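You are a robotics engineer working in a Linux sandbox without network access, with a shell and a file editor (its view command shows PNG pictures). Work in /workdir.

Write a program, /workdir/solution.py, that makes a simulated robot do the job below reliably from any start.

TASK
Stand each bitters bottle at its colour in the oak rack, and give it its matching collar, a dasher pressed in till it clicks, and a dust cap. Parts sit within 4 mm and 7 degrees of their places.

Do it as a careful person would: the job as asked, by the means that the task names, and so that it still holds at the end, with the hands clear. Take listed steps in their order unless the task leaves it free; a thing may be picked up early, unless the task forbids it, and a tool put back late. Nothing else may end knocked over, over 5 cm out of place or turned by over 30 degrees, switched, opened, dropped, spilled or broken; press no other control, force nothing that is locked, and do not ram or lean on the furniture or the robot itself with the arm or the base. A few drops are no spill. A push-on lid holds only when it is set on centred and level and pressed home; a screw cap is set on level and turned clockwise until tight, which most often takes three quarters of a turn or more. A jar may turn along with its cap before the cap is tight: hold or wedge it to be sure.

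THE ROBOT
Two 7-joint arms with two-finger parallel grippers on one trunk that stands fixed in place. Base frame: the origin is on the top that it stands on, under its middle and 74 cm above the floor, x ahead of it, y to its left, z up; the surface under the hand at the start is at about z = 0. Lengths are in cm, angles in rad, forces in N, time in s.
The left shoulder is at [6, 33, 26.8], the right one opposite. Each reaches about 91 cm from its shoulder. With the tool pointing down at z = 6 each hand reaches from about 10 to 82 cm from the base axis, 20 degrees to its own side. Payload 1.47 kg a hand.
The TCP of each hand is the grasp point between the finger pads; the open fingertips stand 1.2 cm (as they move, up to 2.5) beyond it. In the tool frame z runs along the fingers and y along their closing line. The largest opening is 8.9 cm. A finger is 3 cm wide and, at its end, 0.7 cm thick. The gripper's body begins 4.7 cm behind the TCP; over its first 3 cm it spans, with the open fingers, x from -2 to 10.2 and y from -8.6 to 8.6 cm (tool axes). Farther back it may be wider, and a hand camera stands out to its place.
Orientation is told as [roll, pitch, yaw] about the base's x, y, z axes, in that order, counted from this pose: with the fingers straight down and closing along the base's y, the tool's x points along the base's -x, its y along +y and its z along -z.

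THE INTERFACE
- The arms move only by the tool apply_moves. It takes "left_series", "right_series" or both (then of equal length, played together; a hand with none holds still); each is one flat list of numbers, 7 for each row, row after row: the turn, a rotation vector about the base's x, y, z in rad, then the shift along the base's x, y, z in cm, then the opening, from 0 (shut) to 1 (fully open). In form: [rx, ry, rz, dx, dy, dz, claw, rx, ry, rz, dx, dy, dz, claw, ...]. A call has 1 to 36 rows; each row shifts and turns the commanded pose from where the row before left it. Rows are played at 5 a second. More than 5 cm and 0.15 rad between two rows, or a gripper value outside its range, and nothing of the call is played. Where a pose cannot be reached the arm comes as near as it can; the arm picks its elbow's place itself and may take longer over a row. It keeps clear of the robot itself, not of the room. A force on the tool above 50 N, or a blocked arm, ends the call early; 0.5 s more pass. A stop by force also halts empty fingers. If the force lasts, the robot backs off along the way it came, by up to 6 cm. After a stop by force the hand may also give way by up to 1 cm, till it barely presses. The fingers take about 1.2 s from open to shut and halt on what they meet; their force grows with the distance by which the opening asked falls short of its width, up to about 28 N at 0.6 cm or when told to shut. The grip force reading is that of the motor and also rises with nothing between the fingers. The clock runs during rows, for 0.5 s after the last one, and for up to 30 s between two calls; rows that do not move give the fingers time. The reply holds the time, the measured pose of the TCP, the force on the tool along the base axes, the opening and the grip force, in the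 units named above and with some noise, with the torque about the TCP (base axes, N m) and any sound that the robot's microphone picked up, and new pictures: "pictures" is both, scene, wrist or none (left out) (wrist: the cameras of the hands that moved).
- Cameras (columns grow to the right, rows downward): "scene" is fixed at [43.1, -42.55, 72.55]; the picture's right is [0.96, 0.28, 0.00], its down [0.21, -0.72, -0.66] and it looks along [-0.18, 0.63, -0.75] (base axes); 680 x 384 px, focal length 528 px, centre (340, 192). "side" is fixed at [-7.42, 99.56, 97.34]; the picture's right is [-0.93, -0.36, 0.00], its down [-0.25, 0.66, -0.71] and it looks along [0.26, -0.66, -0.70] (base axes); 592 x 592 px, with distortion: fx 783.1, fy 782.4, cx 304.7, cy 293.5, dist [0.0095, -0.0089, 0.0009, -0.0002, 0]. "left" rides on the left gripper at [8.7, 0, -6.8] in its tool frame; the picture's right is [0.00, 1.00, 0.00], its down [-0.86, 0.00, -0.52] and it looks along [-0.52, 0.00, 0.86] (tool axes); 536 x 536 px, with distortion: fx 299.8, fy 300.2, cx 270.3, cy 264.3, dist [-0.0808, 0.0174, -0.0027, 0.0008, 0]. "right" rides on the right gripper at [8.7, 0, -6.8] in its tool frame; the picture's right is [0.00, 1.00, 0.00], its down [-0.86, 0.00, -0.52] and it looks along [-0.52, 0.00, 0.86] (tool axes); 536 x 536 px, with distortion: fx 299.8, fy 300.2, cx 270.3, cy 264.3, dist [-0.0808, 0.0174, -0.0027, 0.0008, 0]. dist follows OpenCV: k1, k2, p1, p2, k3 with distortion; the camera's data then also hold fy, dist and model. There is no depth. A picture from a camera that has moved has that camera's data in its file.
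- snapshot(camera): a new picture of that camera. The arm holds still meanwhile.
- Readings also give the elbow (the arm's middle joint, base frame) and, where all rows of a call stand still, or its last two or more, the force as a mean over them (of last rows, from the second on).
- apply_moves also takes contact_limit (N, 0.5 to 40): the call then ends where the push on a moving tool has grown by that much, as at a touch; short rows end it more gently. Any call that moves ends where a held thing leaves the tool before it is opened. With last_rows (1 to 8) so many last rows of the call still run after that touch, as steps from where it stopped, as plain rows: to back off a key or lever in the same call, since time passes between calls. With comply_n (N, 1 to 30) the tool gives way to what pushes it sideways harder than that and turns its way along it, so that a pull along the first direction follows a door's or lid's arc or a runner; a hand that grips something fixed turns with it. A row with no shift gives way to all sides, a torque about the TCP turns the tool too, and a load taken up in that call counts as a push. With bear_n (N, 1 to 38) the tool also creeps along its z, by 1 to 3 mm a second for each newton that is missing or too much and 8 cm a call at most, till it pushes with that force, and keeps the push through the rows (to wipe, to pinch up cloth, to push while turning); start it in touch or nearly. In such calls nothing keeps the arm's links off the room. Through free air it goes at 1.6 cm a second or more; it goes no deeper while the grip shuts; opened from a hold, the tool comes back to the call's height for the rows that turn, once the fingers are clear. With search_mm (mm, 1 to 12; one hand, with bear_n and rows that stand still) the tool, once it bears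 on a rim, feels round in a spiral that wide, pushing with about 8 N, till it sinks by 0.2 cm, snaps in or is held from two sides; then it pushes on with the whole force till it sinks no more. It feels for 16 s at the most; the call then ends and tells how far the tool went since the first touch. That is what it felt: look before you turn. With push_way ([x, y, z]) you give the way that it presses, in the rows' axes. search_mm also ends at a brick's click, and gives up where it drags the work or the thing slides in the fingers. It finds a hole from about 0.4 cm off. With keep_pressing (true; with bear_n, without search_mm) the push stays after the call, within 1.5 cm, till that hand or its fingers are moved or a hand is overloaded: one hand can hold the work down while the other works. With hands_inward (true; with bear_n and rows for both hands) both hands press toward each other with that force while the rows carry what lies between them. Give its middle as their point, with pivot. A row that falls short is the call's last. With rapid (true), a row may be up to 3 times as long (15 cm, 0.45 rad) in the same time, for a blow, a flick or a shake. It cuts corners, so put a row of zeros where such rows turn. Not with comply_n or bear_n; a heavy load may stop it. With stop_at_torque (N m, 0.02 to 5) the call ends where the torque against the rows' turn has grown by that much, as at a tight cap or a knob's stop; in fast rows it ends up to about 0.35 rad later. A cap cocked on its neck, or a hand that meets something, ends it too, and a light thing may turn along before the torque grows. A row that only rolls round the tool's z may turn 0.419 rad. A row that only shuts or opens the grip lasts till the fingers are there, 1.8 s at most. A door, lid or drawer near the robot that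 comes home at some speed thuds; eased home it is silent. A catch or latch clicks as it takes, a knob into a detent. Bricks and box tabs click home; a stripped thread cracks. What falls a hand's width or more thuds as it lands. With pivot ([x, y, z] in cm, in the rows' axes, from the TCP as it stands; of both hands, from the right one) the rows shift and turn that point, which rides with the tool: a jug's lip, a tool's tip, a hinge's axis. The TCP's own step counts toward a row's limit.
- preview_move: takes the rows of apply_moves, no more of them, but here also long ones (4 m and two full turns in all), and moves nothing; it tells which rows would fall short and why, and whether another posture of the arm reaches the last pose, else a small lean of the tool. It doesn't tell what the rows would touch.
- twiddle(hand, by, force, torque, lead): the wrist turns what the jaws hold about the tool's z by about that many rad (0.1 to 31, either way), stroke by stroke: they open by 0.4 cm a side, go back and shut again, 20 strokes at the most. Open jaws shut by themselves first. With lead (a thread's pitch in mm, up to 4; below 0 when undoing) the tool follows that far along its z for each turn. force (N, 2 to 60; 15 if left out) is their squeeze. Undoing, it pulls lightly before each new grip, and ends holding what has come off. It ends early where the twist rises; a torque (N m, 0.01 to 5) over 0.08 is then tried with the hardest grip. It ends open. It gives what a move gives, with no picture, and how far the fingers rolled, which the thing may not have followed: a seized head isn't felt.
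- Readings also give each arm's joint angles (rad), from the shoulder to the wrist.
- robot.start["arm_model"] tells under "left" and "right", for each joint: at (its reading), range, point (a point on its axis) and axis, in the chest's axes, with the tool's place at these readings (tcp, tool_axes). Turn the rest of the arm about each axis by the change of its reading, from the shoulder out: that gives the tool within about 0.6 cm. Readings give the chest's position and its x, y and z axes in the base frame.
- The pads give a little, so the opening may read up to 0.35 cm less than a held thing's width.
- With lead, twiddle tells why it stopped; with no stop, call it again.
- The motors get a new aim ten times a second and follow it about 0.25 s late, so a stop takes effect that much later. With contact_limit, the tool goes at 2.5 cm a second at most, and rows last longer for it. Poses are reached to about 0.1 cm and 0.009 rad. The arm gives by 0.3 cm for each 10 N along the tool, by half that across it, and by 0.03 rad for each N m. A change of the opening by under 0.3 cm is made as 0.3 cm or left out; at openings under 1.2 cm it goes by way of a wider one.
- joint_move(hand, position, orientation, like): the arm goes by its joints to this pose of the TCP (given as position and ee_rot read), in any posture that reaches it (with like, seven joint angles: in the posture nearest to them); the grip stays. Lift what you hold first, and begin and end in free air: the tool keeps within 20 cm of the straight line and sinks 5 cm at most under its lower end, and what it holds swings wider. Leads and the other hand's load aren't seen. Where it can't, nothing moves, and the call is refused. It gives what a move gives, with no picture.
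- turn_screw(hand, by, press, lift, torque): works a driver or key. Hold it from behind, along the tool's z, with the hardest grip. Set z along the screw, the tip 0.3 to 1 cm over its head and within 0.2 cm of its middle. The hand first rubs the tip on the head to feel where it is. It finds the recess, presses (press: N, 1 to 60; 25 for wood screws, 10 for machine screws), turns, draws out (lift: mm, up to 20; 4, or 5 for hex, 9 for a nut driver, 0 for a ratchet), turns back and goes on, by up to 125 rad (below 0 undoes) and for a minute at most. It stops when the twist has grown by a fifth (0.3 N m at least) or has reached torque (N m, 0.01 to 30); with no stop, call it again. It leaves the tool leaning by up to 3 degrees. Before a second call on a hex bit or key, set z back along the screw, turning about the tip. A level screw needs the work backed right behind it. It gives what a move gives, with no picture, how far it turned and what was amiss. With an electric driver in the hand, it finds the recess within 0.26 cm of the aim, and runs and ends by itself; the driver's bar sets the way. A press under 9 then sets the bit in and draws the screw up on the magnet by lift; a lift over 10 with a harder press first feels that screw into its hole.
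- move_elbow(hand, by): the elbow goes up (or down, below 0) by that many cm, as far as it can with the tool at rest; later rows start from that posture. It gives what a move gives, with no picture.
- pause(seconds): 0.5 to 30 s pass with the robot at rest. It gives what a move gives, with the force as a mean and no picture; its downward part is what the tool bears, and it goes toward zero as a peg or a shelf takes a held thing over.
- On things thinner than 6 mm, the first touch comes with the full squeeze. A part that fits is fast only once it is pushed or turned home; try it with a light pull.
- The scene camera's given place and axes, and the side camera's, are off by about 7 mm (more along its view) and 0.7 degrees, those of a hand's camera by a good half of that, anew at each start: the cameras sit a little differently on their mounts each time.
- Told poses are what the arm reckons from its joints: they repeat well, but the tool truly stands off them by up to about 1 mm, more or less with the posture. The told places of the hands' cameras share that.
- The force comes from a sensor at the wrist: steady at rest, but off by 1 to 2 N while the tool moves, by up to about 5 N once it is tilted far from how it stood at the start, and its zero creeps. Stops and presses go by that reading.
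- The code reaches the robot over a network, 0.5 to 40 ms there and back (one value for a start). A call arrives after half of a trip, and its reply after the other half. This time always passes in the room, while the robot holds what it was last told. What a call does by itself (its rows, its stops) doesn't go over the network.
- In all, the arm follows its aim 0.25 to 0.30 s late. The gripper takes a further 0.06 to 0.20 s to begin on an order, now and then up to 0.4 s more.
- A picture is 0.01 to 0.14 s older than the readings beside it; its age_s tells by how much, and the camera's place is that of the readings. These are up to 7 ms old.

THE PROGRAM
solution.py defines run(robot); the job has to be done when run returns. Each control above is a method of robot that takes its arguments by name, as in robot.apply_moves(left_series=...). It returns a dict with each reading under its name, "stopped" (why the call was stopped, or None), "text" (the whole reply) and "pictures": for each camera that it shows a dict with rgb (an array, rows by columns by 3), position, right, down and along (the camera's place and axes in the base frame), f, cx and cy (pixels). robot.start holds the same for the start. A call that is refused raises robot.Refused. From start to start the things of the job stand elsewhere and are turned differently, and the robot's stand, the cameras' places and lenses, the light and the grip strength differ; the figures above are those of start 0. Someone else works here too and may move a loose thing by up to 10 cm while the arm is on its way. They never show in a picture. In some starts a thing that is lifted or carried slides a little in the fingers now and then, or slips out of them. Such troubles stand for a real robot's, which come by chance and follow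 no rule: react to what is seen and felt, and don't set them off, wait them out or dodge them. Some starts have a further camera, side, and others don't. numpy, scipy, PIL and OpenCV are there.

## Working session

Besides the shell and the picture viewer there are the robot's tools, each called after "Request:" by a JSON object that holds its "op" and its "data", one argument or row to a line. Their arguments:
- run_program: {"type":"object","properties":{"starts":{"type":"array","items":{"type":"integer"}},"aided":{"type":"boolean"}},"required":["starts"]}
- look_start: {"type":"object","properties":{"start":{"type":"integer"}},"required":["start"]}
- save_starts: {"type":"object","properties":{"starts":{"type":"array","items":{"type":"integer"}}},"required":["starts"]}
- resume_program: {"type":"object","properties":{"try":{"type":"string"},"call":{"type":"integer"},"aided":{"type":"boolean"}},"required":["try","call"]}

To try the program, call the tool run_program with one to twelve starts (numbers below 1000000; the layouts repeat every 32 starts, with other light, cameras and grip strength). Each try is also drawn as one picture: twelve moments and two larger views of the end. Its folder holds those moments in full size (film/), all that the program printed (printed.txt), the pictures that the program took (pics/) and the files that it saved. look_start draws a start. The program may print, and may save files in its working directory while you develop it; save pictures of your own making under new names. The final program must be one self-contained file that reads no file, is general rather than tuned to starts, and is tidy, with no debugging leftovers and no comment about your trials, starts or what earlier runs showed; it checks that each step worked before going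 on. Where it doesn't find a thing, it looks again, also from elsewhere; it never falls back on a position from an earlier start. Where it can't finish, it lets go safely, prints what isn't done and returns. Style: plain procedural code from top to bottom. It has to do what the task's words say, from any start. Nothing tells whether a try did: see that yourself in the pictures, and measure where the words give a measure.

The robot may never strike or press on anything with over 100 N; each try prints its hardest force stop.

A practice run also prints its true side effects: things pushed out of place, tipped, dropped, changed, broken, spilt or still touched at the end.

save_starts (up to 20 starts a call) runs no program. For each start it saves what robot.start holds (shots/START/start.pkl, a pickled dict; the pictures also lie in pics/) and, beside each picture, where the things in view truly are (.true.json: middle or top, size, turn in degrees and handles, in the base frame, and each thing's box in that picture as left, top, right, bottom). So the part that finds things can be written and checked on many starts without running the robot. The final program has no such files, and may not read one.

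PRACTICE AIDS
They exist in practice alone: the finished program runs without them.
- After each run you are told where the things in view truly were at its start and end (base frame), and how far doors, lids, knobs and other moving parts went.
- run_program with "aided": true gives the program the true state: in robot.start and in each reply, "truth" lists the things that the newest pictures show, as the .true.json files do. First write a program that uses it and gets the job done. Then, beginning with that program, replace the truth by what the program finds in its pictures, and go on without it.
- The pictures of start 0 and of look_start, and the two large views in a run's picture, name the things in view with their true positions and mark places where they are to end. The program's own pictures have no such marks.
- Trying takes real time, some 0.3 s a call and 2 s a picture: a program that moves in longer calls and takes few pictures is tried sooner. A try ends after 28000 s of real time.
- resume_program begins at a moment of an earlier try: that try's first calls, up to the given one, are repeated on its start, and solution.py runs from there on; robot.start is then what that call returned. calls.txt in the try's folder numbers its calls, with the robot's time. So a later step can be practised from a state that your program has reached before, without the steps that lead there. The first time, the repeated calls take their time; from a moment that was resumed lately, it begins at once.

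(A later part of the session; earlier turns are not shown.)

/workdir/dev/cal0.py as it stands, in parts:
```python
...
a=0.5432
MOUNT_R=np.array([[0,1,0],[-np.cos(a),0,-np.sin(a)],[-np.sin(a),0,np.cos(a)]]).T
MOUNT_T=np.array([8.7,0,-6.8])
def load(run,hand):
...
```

```bash
cd /workdir && cat > dev/fing.py <<'E'
import sys,pickle,cv2,numpy as np
sys.path.insert(0,'dev')
from cal0 import *
def projt(v,P):
    x=v['x']; C=MOUNT_R@Rot.from_rotvec(x[3:]).as_matrix(); q=(np.array(P,float)-MOUNT_T-x[:3])@C
    return cv2.projectPoints(q,np.zeros(3),np.zeros(3),v['K'],v['dist'])[0][:,0]-0.5
def draw(v,box,sc):
    x0,y0,x1,y1=box
    im=(255*(v['rgb'][y0:y1,x0:x1,::-1]/255.)**0.6).astype(np.uint8); im=cv2.resize(im,None,fx=sc,fy=sc,interpolation=cv2.INTER_CUBIC)
    w=v['w']/2; zo=-9.09+np.sqrt(5.5**2-(w-0.9)**2); tip=zo+6.1
    for s in(-1,1):
        P=[(x,s*y,z) for x in(-1.5,1.5) for y in(w,w+0.7) for z in(tip,tip-3.8)]
        for u in projt(v,P): cv2.circle(im,tuple(int(a) for a in (u+0.5-[x0,y0])*sc),2,(0,0,255),-1)
    return im
if __name__=='__main__':
    L=[]
    for r in('007_start40','007_start35'):
        V,_=pickle.load(open(f'runs/{r}/ba.pkl','rb'))
        L.append(np.vstack([draw(V[0],(0,290,536,536),1.5*1)[:,:804],draw(V[-2],(135,290,403,480),3),draw(V[8],(60,300,194,420),6)]))
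    cv2.imwrite('dev/a.png',np.hstack(L))
E
python3 dev/fing.py
```

```text
(no output)
```

View /workdir/dev/a.png

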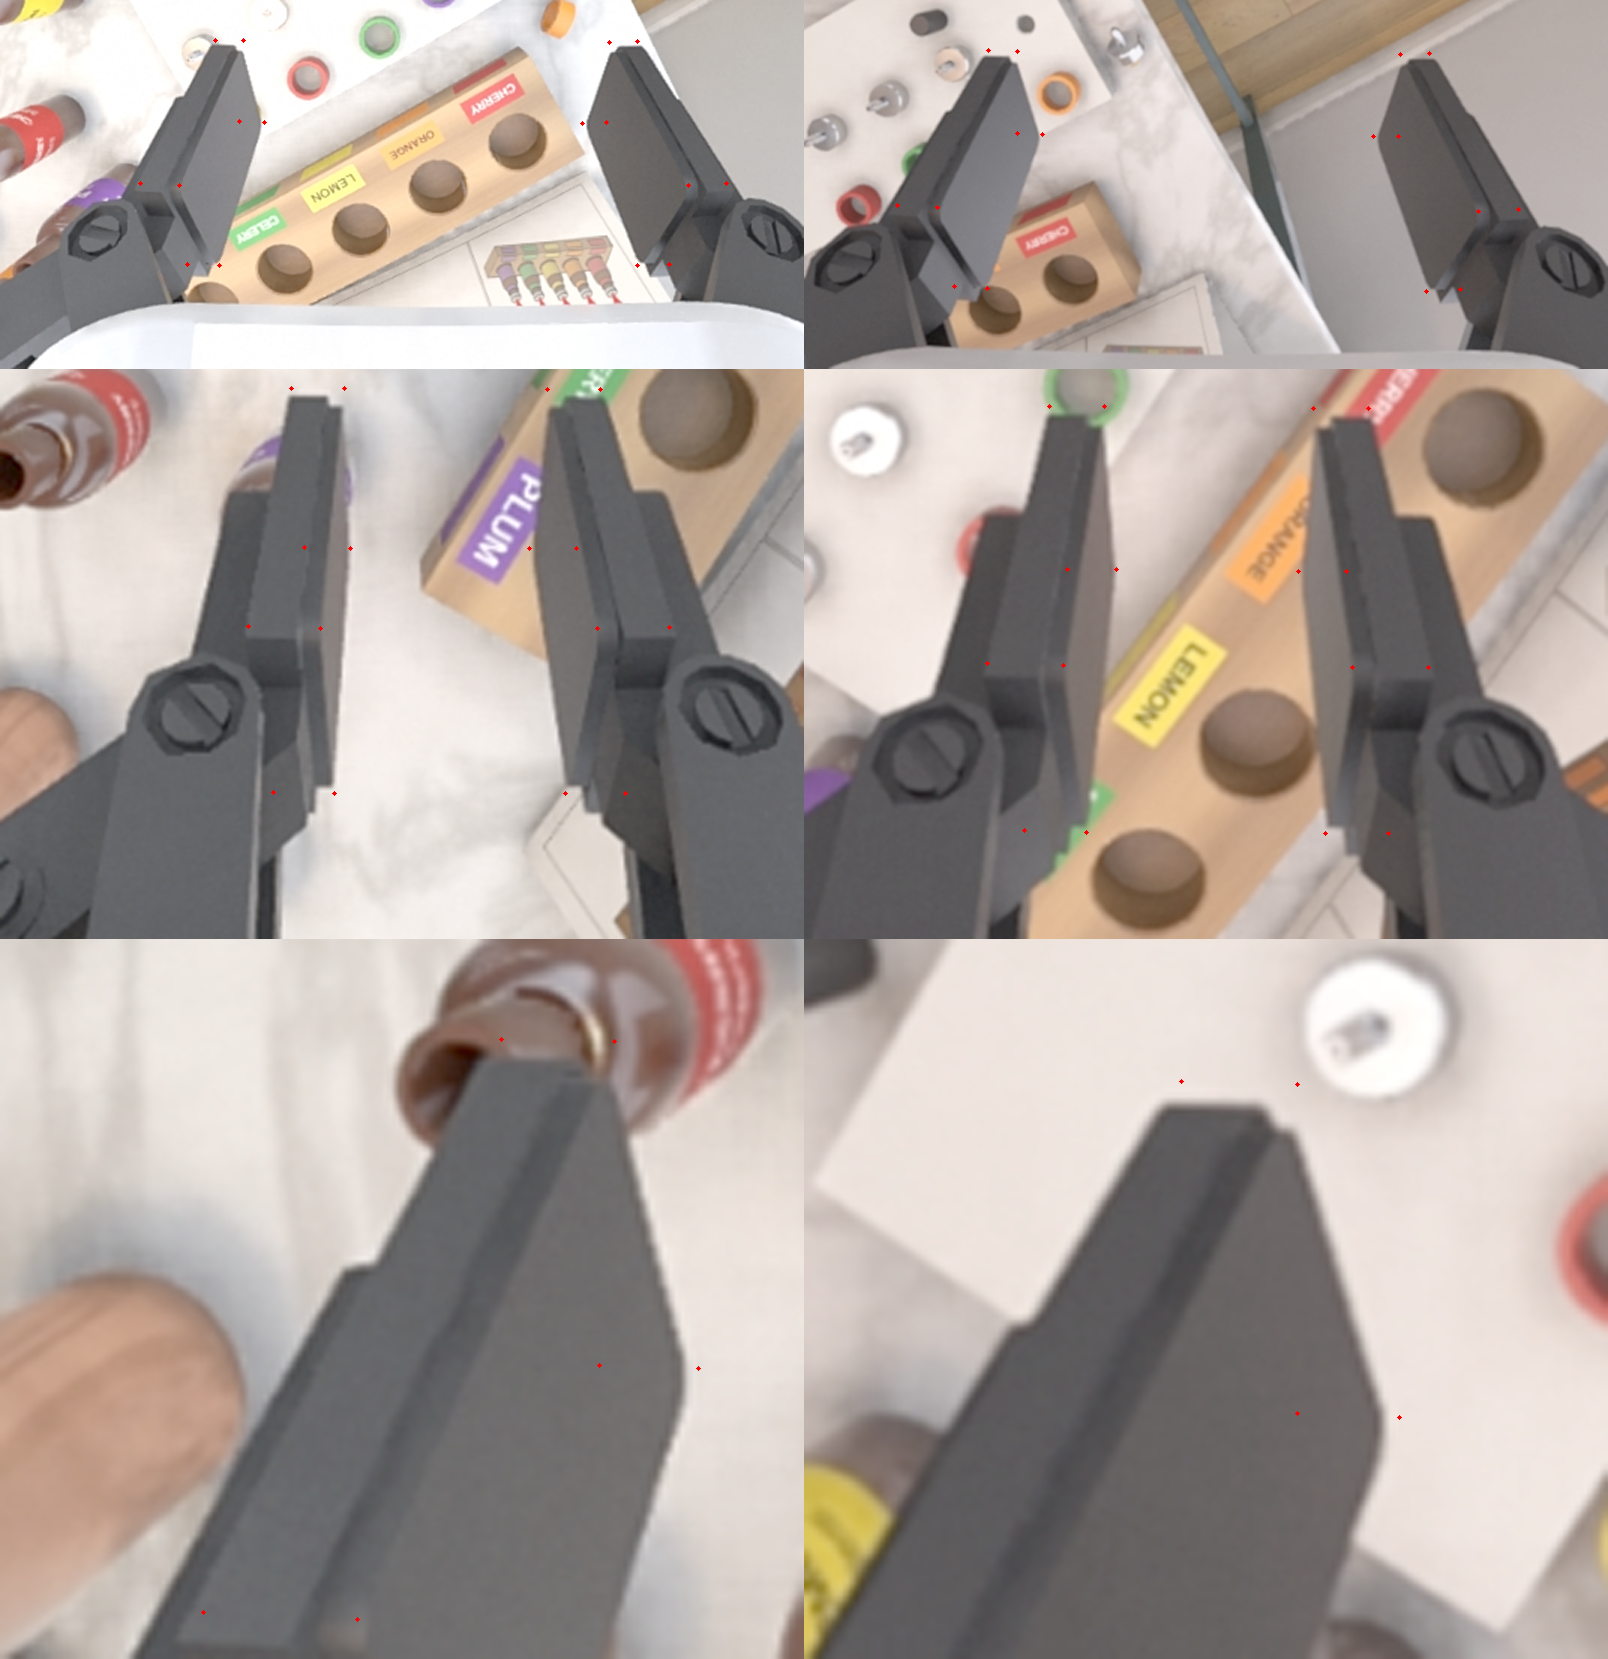

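```bash
cd /workdir && cat > dev/src/10_geom.py <<'E'
# ---------------------------------------------------------------- geometry


def turn(v):
    """Rotation matrix of a rotation vector."""
    return Rotation.from_rotvec(v).as_matrix()


def yawed(angle):
    return turn([0, 0, angle])


def turn_between(new, old):
    """Rotation vector that takes the axes old to the axes new."""
    return Rotation.from_matrix(new @ old.T).as_rotvec()


def unit(v):
    v = np.asarray(v, float)
    return v / (norm(v, axis=-1, keepdims=True) + 1e-12)


def swing(a, b):
    """The shortest rotation vector that takes direction a to direction b."""
    across = np.cross(a, b)
    if norm(across) < 1e-6 and np.dot(a, b) < 0:
        return np.pi * unit(np.cross(a, [0.6, 0.8, 0.01]))
    return unit(across) * np.arctan2(norm(across), np.dot(a, b))


def axes_along(axis):
    return turn(swing(UP, axis))


def heading(angle, rise=0.0):
    return np.array([np.cos(angle) * np.cos(rise), np.sin(angle) * np.cos(rise), np.sin(rise)])


def grid(*steps):
    return np.stack(np.meshgrid(*steps, indexing='ij'), -1).reshape(-1, len(steps))


def apart(a, b):
    """Level distance between two points."""
    return float(np.hypot(a[0] - b[0], a[1] - b[1]))


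E
cat > dev/m2.py <<'E'
import sys,pickle,cv2,numpy as np
from numpy.linalg import norm
from scipy.spatial.transform import Rotation
from scipy.optimize import least_squares
from scipy.ndimage import map_coordinates
UP=np.array([0,0,1.])
exec(open('dev/src/10_geom.py').read())
np.set_printoptions(precision=3,suppress=True,linewidth=200)
def proj(v,P):
    q=(P-v['c'])@v['C']
    return cv2.projectPoints(q,np.zeros(3),np.zeros(3),v['K'],v['dist'])[0][:,0]-0.5
def outline(prof,eye,rims,walls):
    P=[];T=[];ID=[]
    a=np.arange(0,6.28,0.15)
    for i in rims:
        r,z=prof[i]; P.append(np.c_[r*np.cos(a),r*np.sin(a),z+0*a]); T.append(np.c_[-np.sin(a),np.cos(a),0*a]); ID+=[(0,i,x) for x in a]
    for i in walls:
        (r0,z0),(r1,z1)=prof[i],prof[i+1]
        c=(r0+(r1-r0)/(z1-z0)*(eye[2]-z0))/np.hypot(*eye[:2])
        if abs(c)<0.98:
            for s in(-1,1):
                f=np.arctan2(eye[1],eye[0])+s*np.arccos(c); t=np.linspace(0.15,0.85,6)
                A=np.array([r0*np.cos(f),r0*np.sin(f),z0]);B=np.array([r1*np.cos(f),r1*np.sin(f),z1])
                P.append(A+t[:,None]*(B-A));T.append(np.tile(unit(B-A),(6,1))); ID+=[(1,i,f,x) for x in t]
    P=np.vstack(P);T=np.vstack(T)
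    im=np.zeros((1600,300),np.uint8); cv2.fillPoly(im,[np.round((prof+[0,3])*100).astype(np.int32)],1); im[:,1:]=cv2.erode(im,np.ones((3,3)))[:,1:]
    Q=P[:,None]+unit(eye-P)[:,None]*np.geomspace(0.05,10,60)[:,None]
    ins=im[np.clip(((Q[...,2]+3)*100).astype(int),0,1599),np.clip((np.hypot(Q[...,0],Q[...,1])*100).astype(int),0,299)].any(1)
    return P[~ins],T[~ins],[x for x,k in zip(ID,ins) if not k]
def pts(prof,ID):
    o=[]
    for d in ID:
        r,z=prof[d[1]] if d[0]==0 else prof[d[1]]+d[3]*(prof[d[1]+1]-prof[d[1]])
        o.append((r*np.cos(d[2]),r*np.sin(d[2]),z))
    return np.array(o)
def measure(insts,mk,x0,rims,walls,sig,L=(4,3,2,2,1.5,1.5)):
    # insts: list of (views,p,axis,free6)
    x0=np.array(x0,float); n=len(x0); y=np.r_[x0,np.zeros(6*len(insts))]
    def pose(y,k): d=y[n+6*k:n+6*k+6]; return np.array(insts[k][1])+d[:3],turn(d[3:])@axes_along(unit(insts[k][2]))
    for l in L:
        obs=[]
        for k,(V,_,_,_) in enumerate(insts):
            p,R=pose(y,k)
            for v in V:
                P,T,ID=outline(mk(y[:n]),(v['c']-p)@R,rims,walls)
                P=P@R.T+p; u=proj(v,P); t=unit(proj(v,P+0.01*T@R.T)-u); nn=np.c_[-t[:,1],t[:,0]]
                s=np.arange(-l-1,l+1.01,0.25); S=u[:,None]+nn[:,None]*s[:,None]
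                I=np.stack([map_coordinates(v['rgb'][...,c].astype(float),[S[...,1],S[...,0]],order=3) for c in range(3)],-1)
                D=norm(I[:,8:]-I[:,:-8],axis=-1); s=s[4:-4]
                j=np.argmax(D*np.exp(-0.3*(s/l)**2),1); ok=(j>0)&(j<len(s)-1)&(D[np.arange(len(j)),j]>12)&(P[:,2]>-0.1)
                obs.append((k,v,[d for d,o in zip(ID,ok) if o],(u+nn*s[j][:,None])[ok],nn[ok]))
        def f(y):
            r=[]
            for k,v,ID,u,nn in obs:
                if not ID: continue
                p,R=pose(y,k); e=((proj(v,pts(mk(y[:n]),ID)@R.T+p)-u)*nn).sum(1); r.append(np.sign(e)*np.sqrt(np.log1p((e/0.6)**2)))
            return np.r_[np.concatenate(r),(y-np.r_[x0,np.zeros(6*len(insts))])/np.r_[sig,np.concatenate([i[3] for i in insts])]]
        y=least_squares(f,y,max_nfev=15).x
    print(y[:n]); ims=[]
    for k,(V,_,_,_) in enumerate(insts):
        p,R=pose(y,k); print('   ',p,R[:,2])
        for v in V:
            P,T,ID=outline(mk(y[:n]),(v['c']-p)@R,rims,walls); u=proj(v,P@R.T+p)
            c=(u.max(0)+u.min(0))/2; s=330/max(u.max(0)-u.min(0)); M=np.array([[s,0,200-s*c[0]],[0,s,200-s*c[1]]])
            im=cv2.warpAffine(v['rgb'][:,:,::-1],M,(400,400),flags=cv2.INTER_CUBIC)
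            for a in (u-c)*s+200: cv2.circle(im,(int(a[0]),int(a[1])),1,(255,255,0),-1)
            ims.append(im)
    return ims
A,_=pickle.load(open('runs/007_start40/ba.pkl','rb'));B,_=pickle.load(open('runs/007_start35/ba.pkl','rb'))
Z=[.2,.2,.02,1e-4,1e-4,1e-4]; F=[.3,.3,.1,.3,.3,.3]
ims=[]
if __name__=='__main__':
    ims+=measure([([A[14]],[35.1,42.7,1.8],UP,Z),([B[11]],[34.5,21.5,1.8],UP,Z),([B[10]],[38.7,9.6,0],UP,Z)],lambda x:np.array([(x[0],0),(x[1],0),(x[1],x[2]),(x[0],x[2])]),[1.15,1.45,1.3],[2,3],[],[.1,.1,.001])
    ims+=measure([([A[9],A[10]],[19.8,30.1,2.2],-UP,Z),([A[11]],[21.2,41.9,.85],[-1,-.1,0],F)],lambda x:np.array([(x[0],0),(x[1],0),(x[1],x[2]),(x[3],2.2),(0,2.2),(0,1.9),(x[0],1.9)]),[.47,.85,2.05,.7],[0,1,2,3],[1],[.1,.1,.1,.1],L=(8,6,4,3,2,2))
    ims+=measure([([A[15],A[16],A[17]],[36.7,18.1,0],UP,Z),([A[18]],[29.3,16.2,0],UP,Z)],lambda x:np.array([(0,0),(2,0),(2,x[0]),(x[7],x[1]),(2,x[2]),(1.7,7.5),(x[3],x[4]),(x[3],10.4),(x[5],10.4),(x[6],10.1),(x[6],8),(0,8)]),[2.3,5.4,6.6,1.05,8,.8,.65,2],[2,3,6,7,8,9],[2,6],[.3,.3,.01,.1,.3,.1,.1,.1],L=(6,5,4,3,2,2))
    ims+=measure([([A[19],A[2]],[47.2,34.6,3.4],UP,[1,1,.02,1e-4,1e-4,1e-4])],lambda x:np.array([(2.9,0),(x[0],0),(x[1],-.15),(x[1],x[2]),(2.9,-2.5)]),[2.3,2.15,-2],[1,3],[],[.2,.2,.5],L=(10,8,6,4,2,2))
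    while len(ims)%4: ims.append(ims[0]*0)
    cv2.imwrite('dev/a.png',np.vstack([np.hstack(ims[i:i+4]) for i in range(0,len(ims),4)]))
E
python3 dev/m2.py
```

```text
[1.121 1.431 1.3  ]
    [35.094 42.74   1.807] [-0.  0.  1.]
    [34.527 21.511  1.827] [0. 0. 1.]
    [38.681  9.518 -0.028] [-0.  0.  1.]
[0.503 0.848 2.436 0.664]
    [19.769 30.113  2.198] [-0.  0. -1.]
    [21.369 41.885  0.903] [-0.997 -0.08   0.002]
[2.642 5.225 6.6   0.944 7.772 0.728 0.791 2.024]
    [36.667 18.079  0.032] [-0.  0.  1.]
    [29.261 16.126  0.001] [-0. -0.  1.]
[ 2.113  2.247 -0.548]
    [46.944 34.679  3.399] [-0. -0.  1.]
```

View /workdir/dev/a.png

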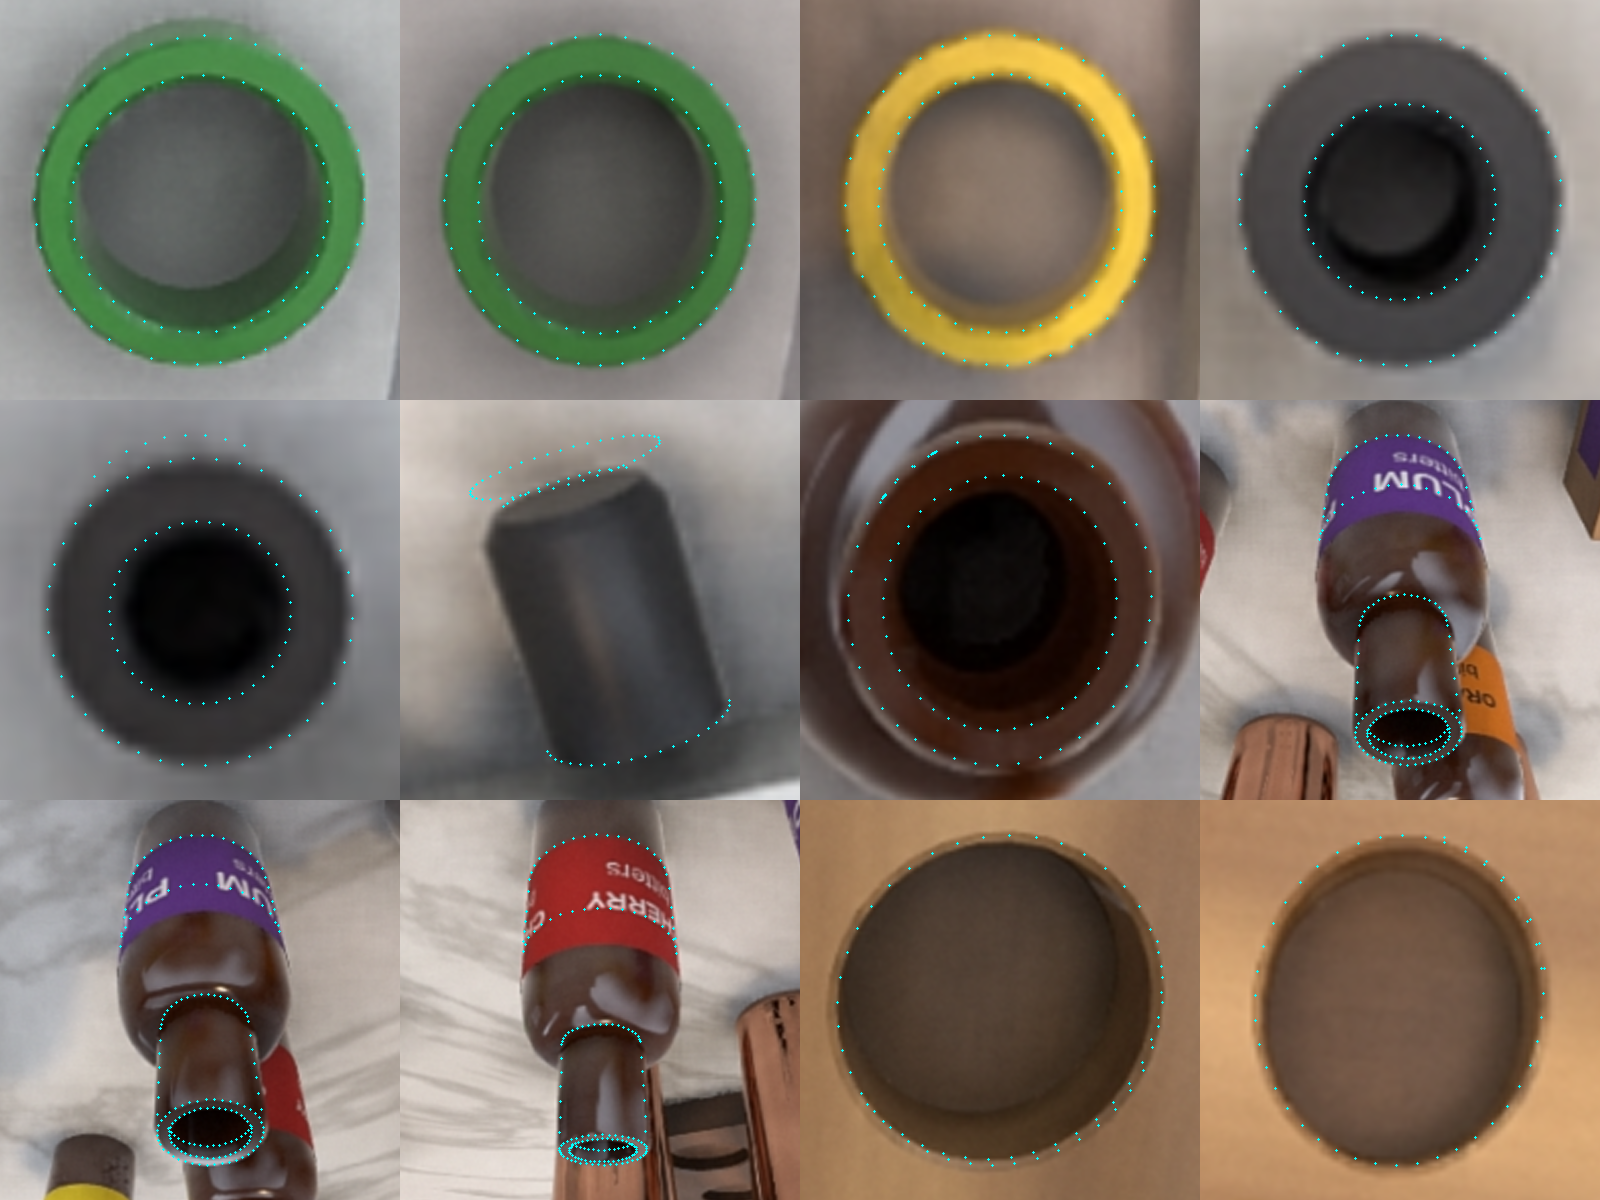

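```bash
cd /workdir && cat > dev/m3.py <<'E'
exec(open('dev/m2.py').read().split("if __name__")[0])
def ortho(v,o,ex,ey,nx,ny,ppc,tick=1):
    g=grid(np.arange(ny*ppc)/ppc,np.arange(nx*ppc)/ppc)
    P=np.array(o)+g[:,1:2]*ex+g[:,0:1]*np.array(ey); u=proj(v,P).reshape(int(ny*ppc),int(nx*ppc),2).astype(np.float32)
    im=cv2.remap(v['rgb'][:,:,::-1],u[...,0],u[...,1],cv2.INTER_CUBIC)
    for a in np.arange(0,nx,tick):
        for b in np.arange(0,ny,tick): cv2.circle(im,(int(a*ppc),int(b*ppc)),2 if (a%5==0 and b%5==0) else 1,(255,255,0),-1)
    return im
S,_=pickle.load(open('runs/006_start28/ba.pkl','rb'))
if __name__=='__main__':
    y=np.radians(-88); ex=heading(y); ey=-np.cross(UP,ex)
    a=ortho(A[8],np.array([46,34.6,3.4])-20*ex-5*ey,ex,ey,40,10,38)
    b=ortho(S[8],[14,55,1.8],np.array([0,-1,0]),[1,0,0],40,25,38)[::1]
    # side view of a bottle: plane through its axis facing the camera
    v=A[18]; d=unit((v['c']-[29.26,16.13,0])*[1,1,0]); ex=np.cross(UP,d)
    c=ortho(v,np.array([29.26,16.13,11])-3*ex,ex,-UP,6,11,38)
    M=np.zeros((380+950,1520,3),np.uint8); M[:380]=a; M[380:]=b
    cv2.imwrite('dev/a.png',M)
    ims=measure([([B[12],B[13],B[14]],[33.9,39.8,1.25],[-1,0.0,0],[1,1,.1,.3,.3,.3])],lambda x:np.array([(0,x[0]),(x[1],x[0]),(x[2],x[3]),(x[2],0),(x[4],0),(x[4],x[5]),(x[6],x[5]),(x[6],x[7]),(x[8],x[9]),(0,x[9])]),[-1.2,.5,.6,-1,1.3,1.1,.33,2.6,.2,3],[1,4,5,8],[2,4,6,7],[1e-4]*10,L=())
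    cv2.imwrite('dev/b.png',np.hstack(ims))
E
python3 dev/m3.py
```

```text
[-1.2   0.5   0.6  -1.    1.3   1.1   0.33  2.6   0.2   3.  ]
    [33.9  39.8   1.25] [-1.  0.  0.]
```

View /workdir/dev/a.png

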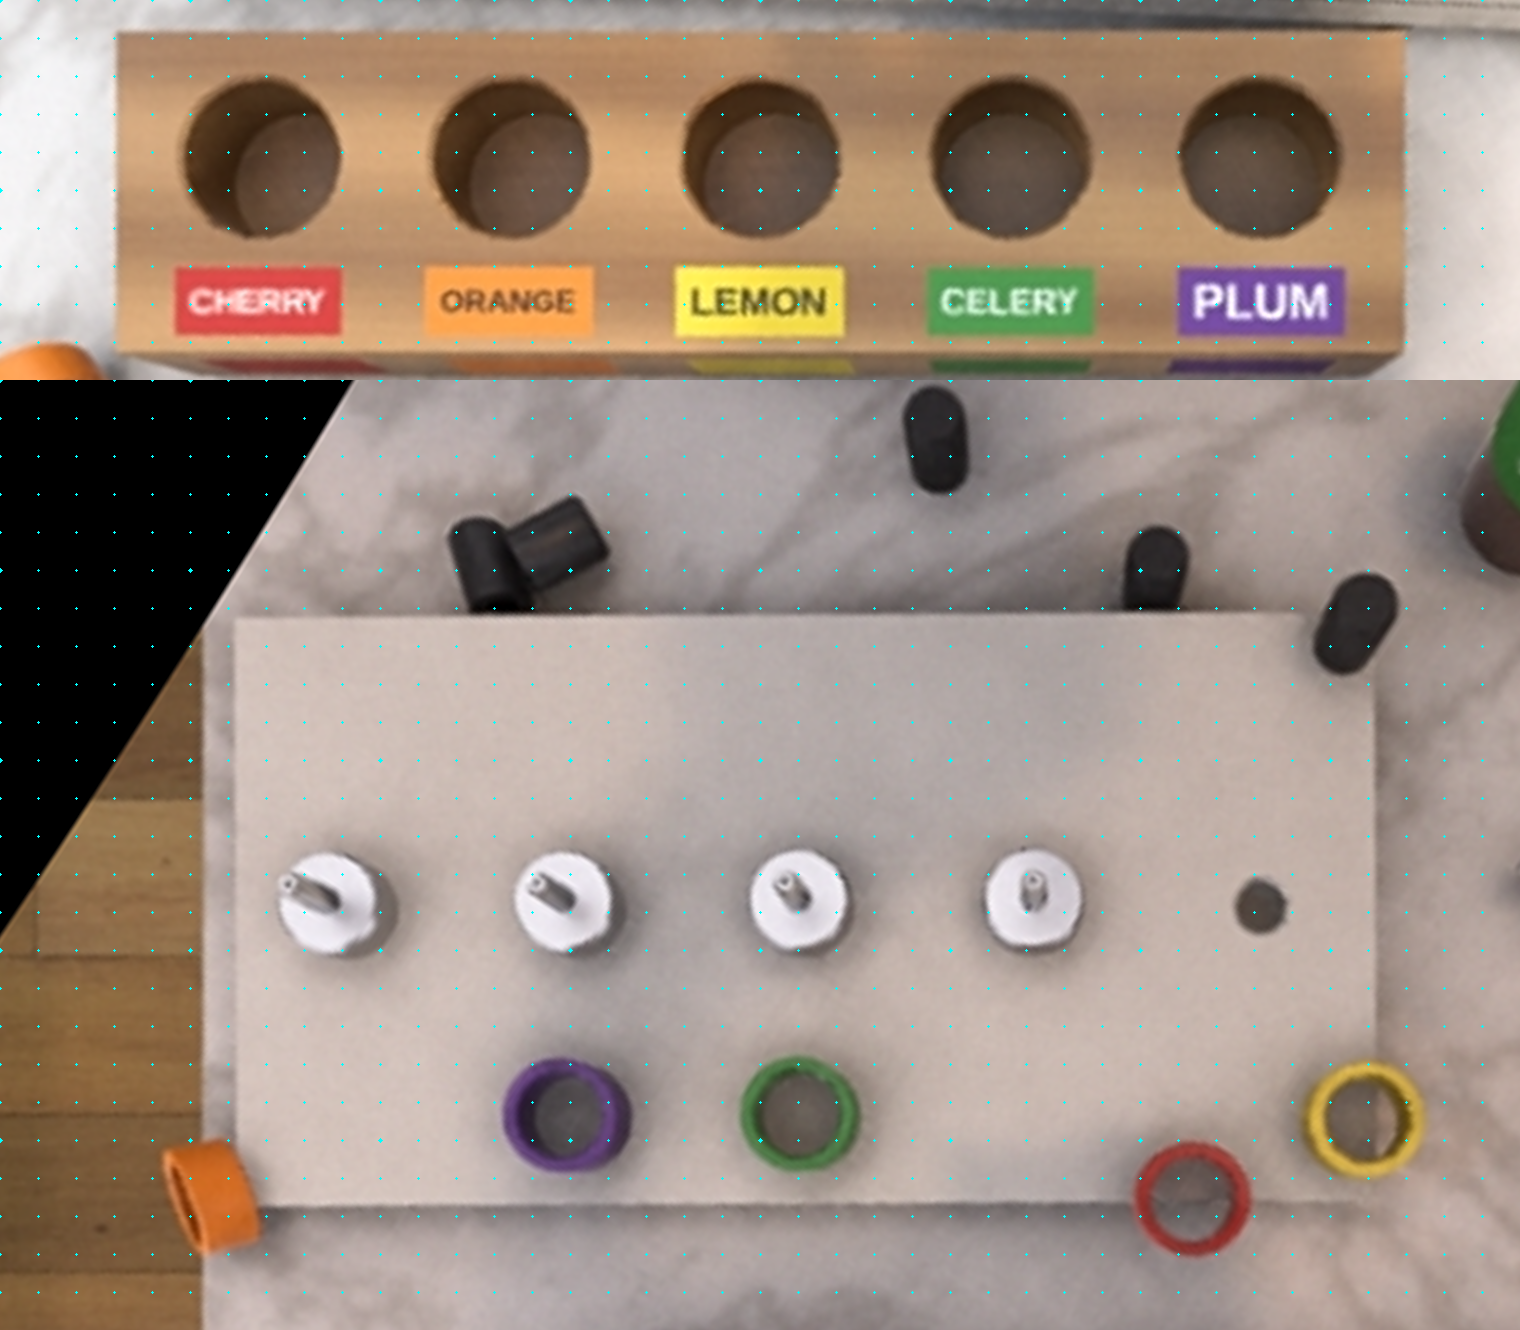

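View /workdir/dev/b.png

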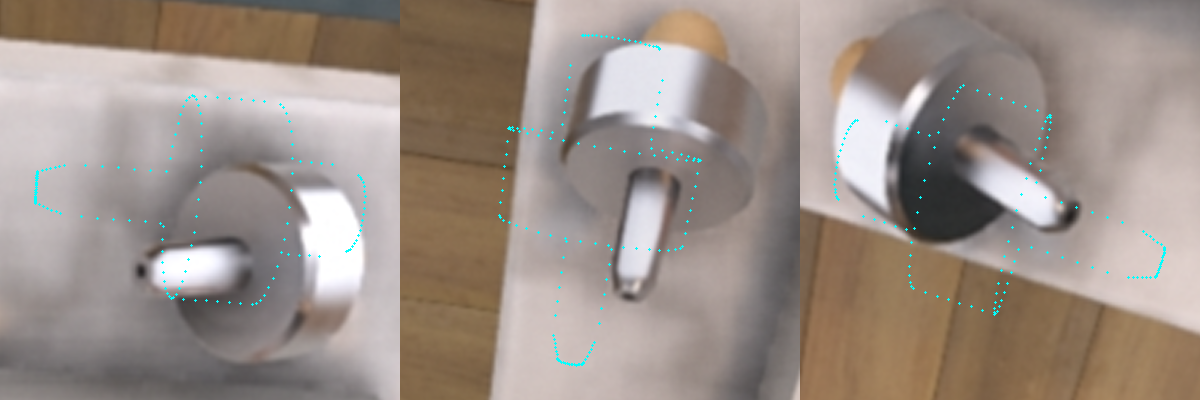

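```bash
cd /workdir && cat > dev/m4.py <<'E'
exec(open('dev/m3.py').read().rsplit("if __name__",1)[0])
mk=lambda x:np.array([(0,x[0]),(x[1],x[0]),(x[2],x[3]),(x[2],0),(x[4],0),(x[4],x[5]),(x[6],x[5]),(x[6],x[7]),(x[8],x[9]),(0,x[9])])
ims=measure([([B[12],B[13],B[14]],[34.35,39.3,1.12],[-.85,-0.05,.5],[1,1,.1,.3,.3,.3]),([A[14],A[0]],[29.6,42.5,1.8],UP,[1,1,.02,1e-4,1e-4,1e-4])][:1],mk,[-1.2,.5,.6,-1,1.3,1.1,.33,2.6,.2,3],[1,4,5,8],[2,4,6,7],[.1,.05,.05,.02,.1,.1,.1,.1,.1,.3],L=(8,6,6,5,4,4,3,3,2,2,1.5))
ims+=measure([([S[3],S[4],S[6],S[7]],[28.3,12.3,1.12],[0,.85,.5],[1,1,.1,.3,.3,.3])],mk,[-1.2,.5,.6,-1,1.3,1.1,.33,2.6,.2,3],[1,4,5,8],[2,4,6,7],[.1,.05,.05,.02,.1,.1,.1,.1,.1,.3],L=(8,6,6,5,4,4,3,3,2,2,1.5))
v=A[18]; d=unit((v['c']-[29.26,16.13,0])*[1,1,0]); ex=np.cross(UP,d)
ims.append(ortho(v,np.array([29.26,16.13,11])-3*ex,ex,-UP,5,5,80))
cv2.imwrite('dev/a.png',np.vstack([np.hstack(ims[i:i+4]) for i in range(0,len(ims),4)]))
E
python3 dev/m4.py
```

```text
[-1.222  0.469  0.6   -1.     1.292  0.926  0.234  2.681  0.503  2.893]
    [34.363 39.     1.112] [-0.812  0.111  0.573]
[-1.327  0.597  0.605 -1.     1.169  0.334  0.28   2.597  0.091  2.803]
    [27.614 12.558  1.343] [0.179 0.888 0.423]
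```

View /workdir/dev/a.png

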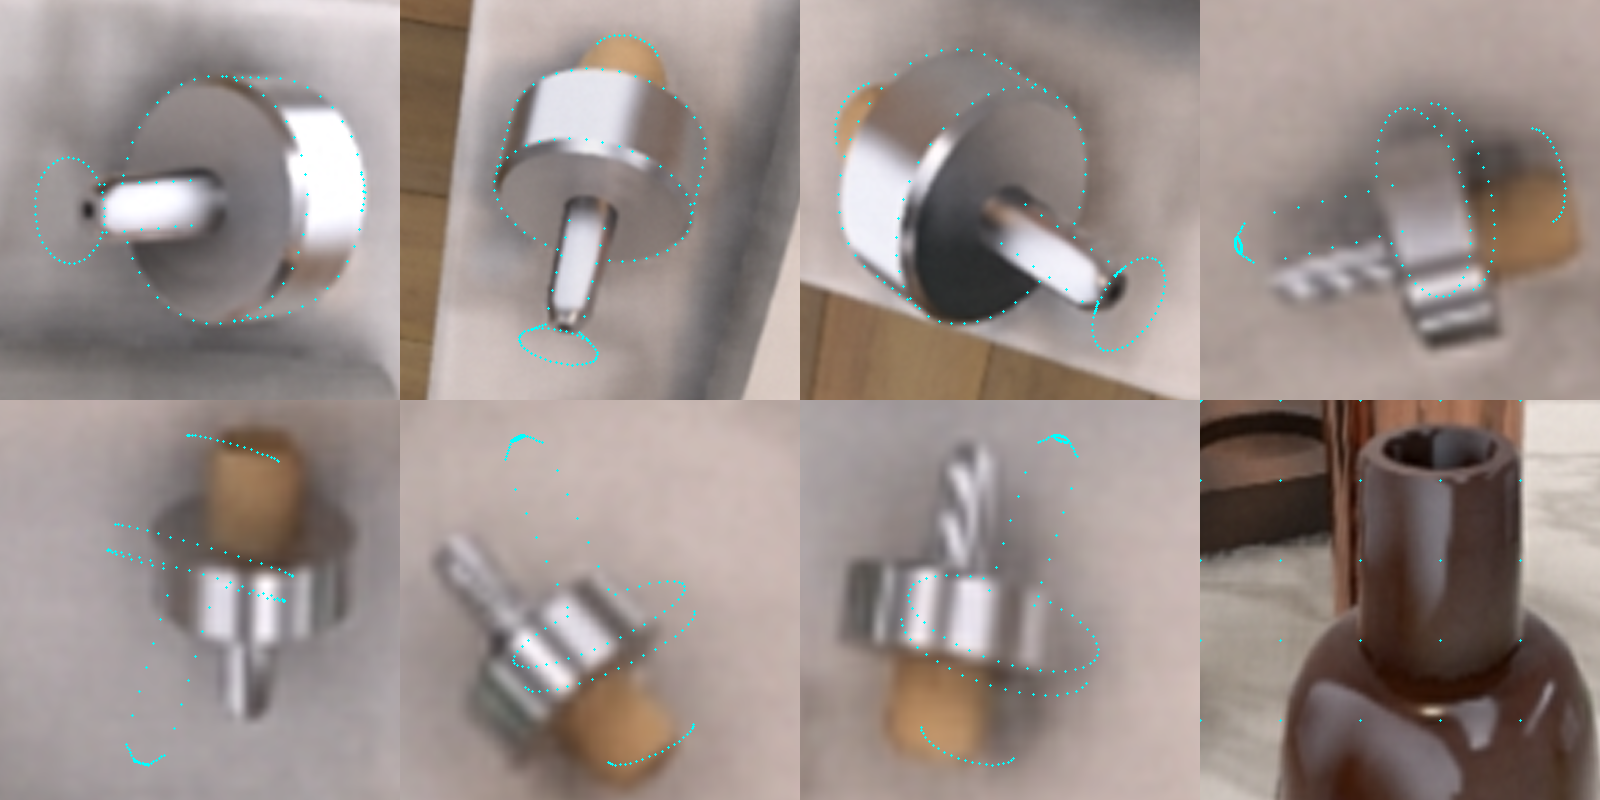

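```bash
cd /workdir && cat > dev/m4.py <<'E'
exec(open('dev/m3.py').read().rsplit("if __name__",1)[0])
mk=lambda x:np.array([(0,x[0]),(x[1],x[0]),(x[2],x[3]),(x[2],0),(x[4],0),(x[4],x[5]),(x[6],x[5]),(x[6],x[7]),(x[8],x[9]),(0,x[9])])
ims=measure([([B[12],B[13],B[14]],[34.363,39,1.11],[-.812,.111,.573],[1,1,.1,.3,.3,.3]),([S[3],S[4],S[6],S[7]],[27.2,12.5,1.3],[0,1,0],[1,1,.1,.3,.3,.3]),([A[14]],[29.6,42.5,1.8],UP,[1,1,.02,1e-4,1e-4,1e-4])][:2],mk,[-1.3,.47,.58,-1,1.3,.95,.29,2.45,.16,2.75],[1,2,4,5,8],[2,4,6,7],[.1,.05,.05,.02,.1,.1,.01,.02,.01,.1],L=(4,4,3,3,2,2,1.5))
v=A[18]; d=unit((v['c']-[29.26,16.13,0])*[1,1,0]); ex=np.cross(UP,d)
ims.append(ortho(v,np.array([29.26,16.13,10.5])-5*ex,ex,-UP,10,10,40))
cv2.imwrite('dev/a.png',np.vstack([np.hstack(ims[i:i+4]) for i in range(0,len(ims),4)]))
measure([([A[15],A[16],A[17]],[36.7,18.1,0],UP,Z),([A[18]],[29.3,16.2,0],UP,Z)],lambda x:np.array([(0,0),(2,0),(2,x[0]),(x[7],x[1]),(2,x[2]),(1.7,7.5),(x[3],x[4]),(x[3],10.4),(x[5],10.4),(x[6],10.1),(x[6],8),(0,8)]),[2.6,6.0,6.6,1.,7.9,.73,.65,2],[2,3,6,7,8],[2,6],[.3,.3,.01,.1,.3,.1,.1,.1],L=(4,3,2,2))
E
python3 dev/m4.py
```

```text
[-1.161  0.489  0.526 -1.11   1.664  0.969  0.282  2.433  0.14   2.594]
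    [34.38  39.006  1.18 ] [-0.831  0.088  0.55 ]
    [27.049 12.163  1.329] [-0.116  0.993  0.024]
[2.646 5.311 6.6   0.945 7.773 0.728 0.65  2.022]
    [36.667 18.079  0.03 ] [-0.  0.  1.]
    [29.268 16.136  0.006] [-0. -0.  1.]
```

View /workdir/dev/a.png

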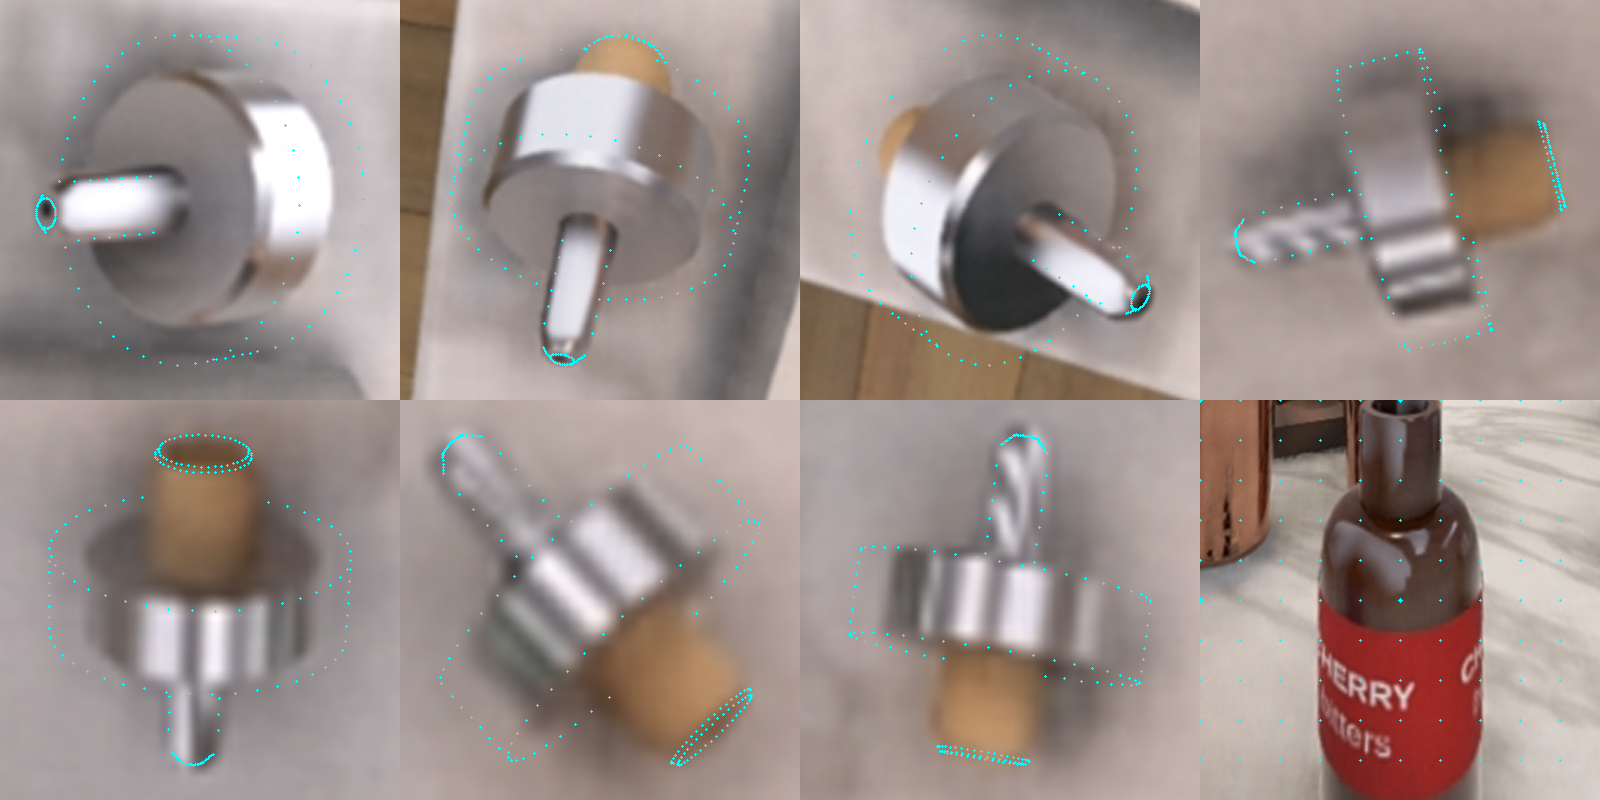

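```bash
cd /workdir && cat > dev/m5.py <<'E'
exec(open('dev/m3.py').read().rsplit("if __name__",1)[0])
import json
def ld(n):
    j=json.load(open(f'runs/005_start2/pics/{n}.json'))
    return dict(rgb=cv2.imread(f'runs/005_start2/pics/{n}.png')[:,:,::-1].copy(),C=np.array([j['right'],j['down'],j['along']]).T,c=np.array(j['position']),K=np.array([[j['f'],0,j['cx']],[0,j['fy'],j['cy']],[0,0,1]]),dist=np.array(j['dist']))
ims=[ortho(ld(n),[38-13,12,30+22],np.array([1,0,0]),-UP,26,27,20) for n in('043_right','045_right','049_right')]
for im in ims: cv2.circle(im,(260,440),4,(0,0,255),-1)
cv2.imwrite('dev/a.png',np.hstack(ims))
for r in('007_start40','007_start35','006_start28'):
    _,P=pickle.load(open(f'runs/{r}/ba.pkl','rb')); Q=P[(P[:,0]>50)&(P[:,2]>2)&(P[:,1]>0)]
    A_=np.c_[np.ones(len(Q)),Q[:,1]-20,Q[:,2]]; print(len(Q),least_squares(lambda x:A_@x-Q[:,0],[52,0,.4],loss='cauchy',f_scale=.2).x,Q[:,2].max())
E
python3 dev/m5.py
```

```text
465 [52.171  0.009  0.572] 12.238001724143635
342 [52.674  0.003  0.572] 20.606683008841397
250 [52.417 -0.002  0.578] 13.922444589820838
```

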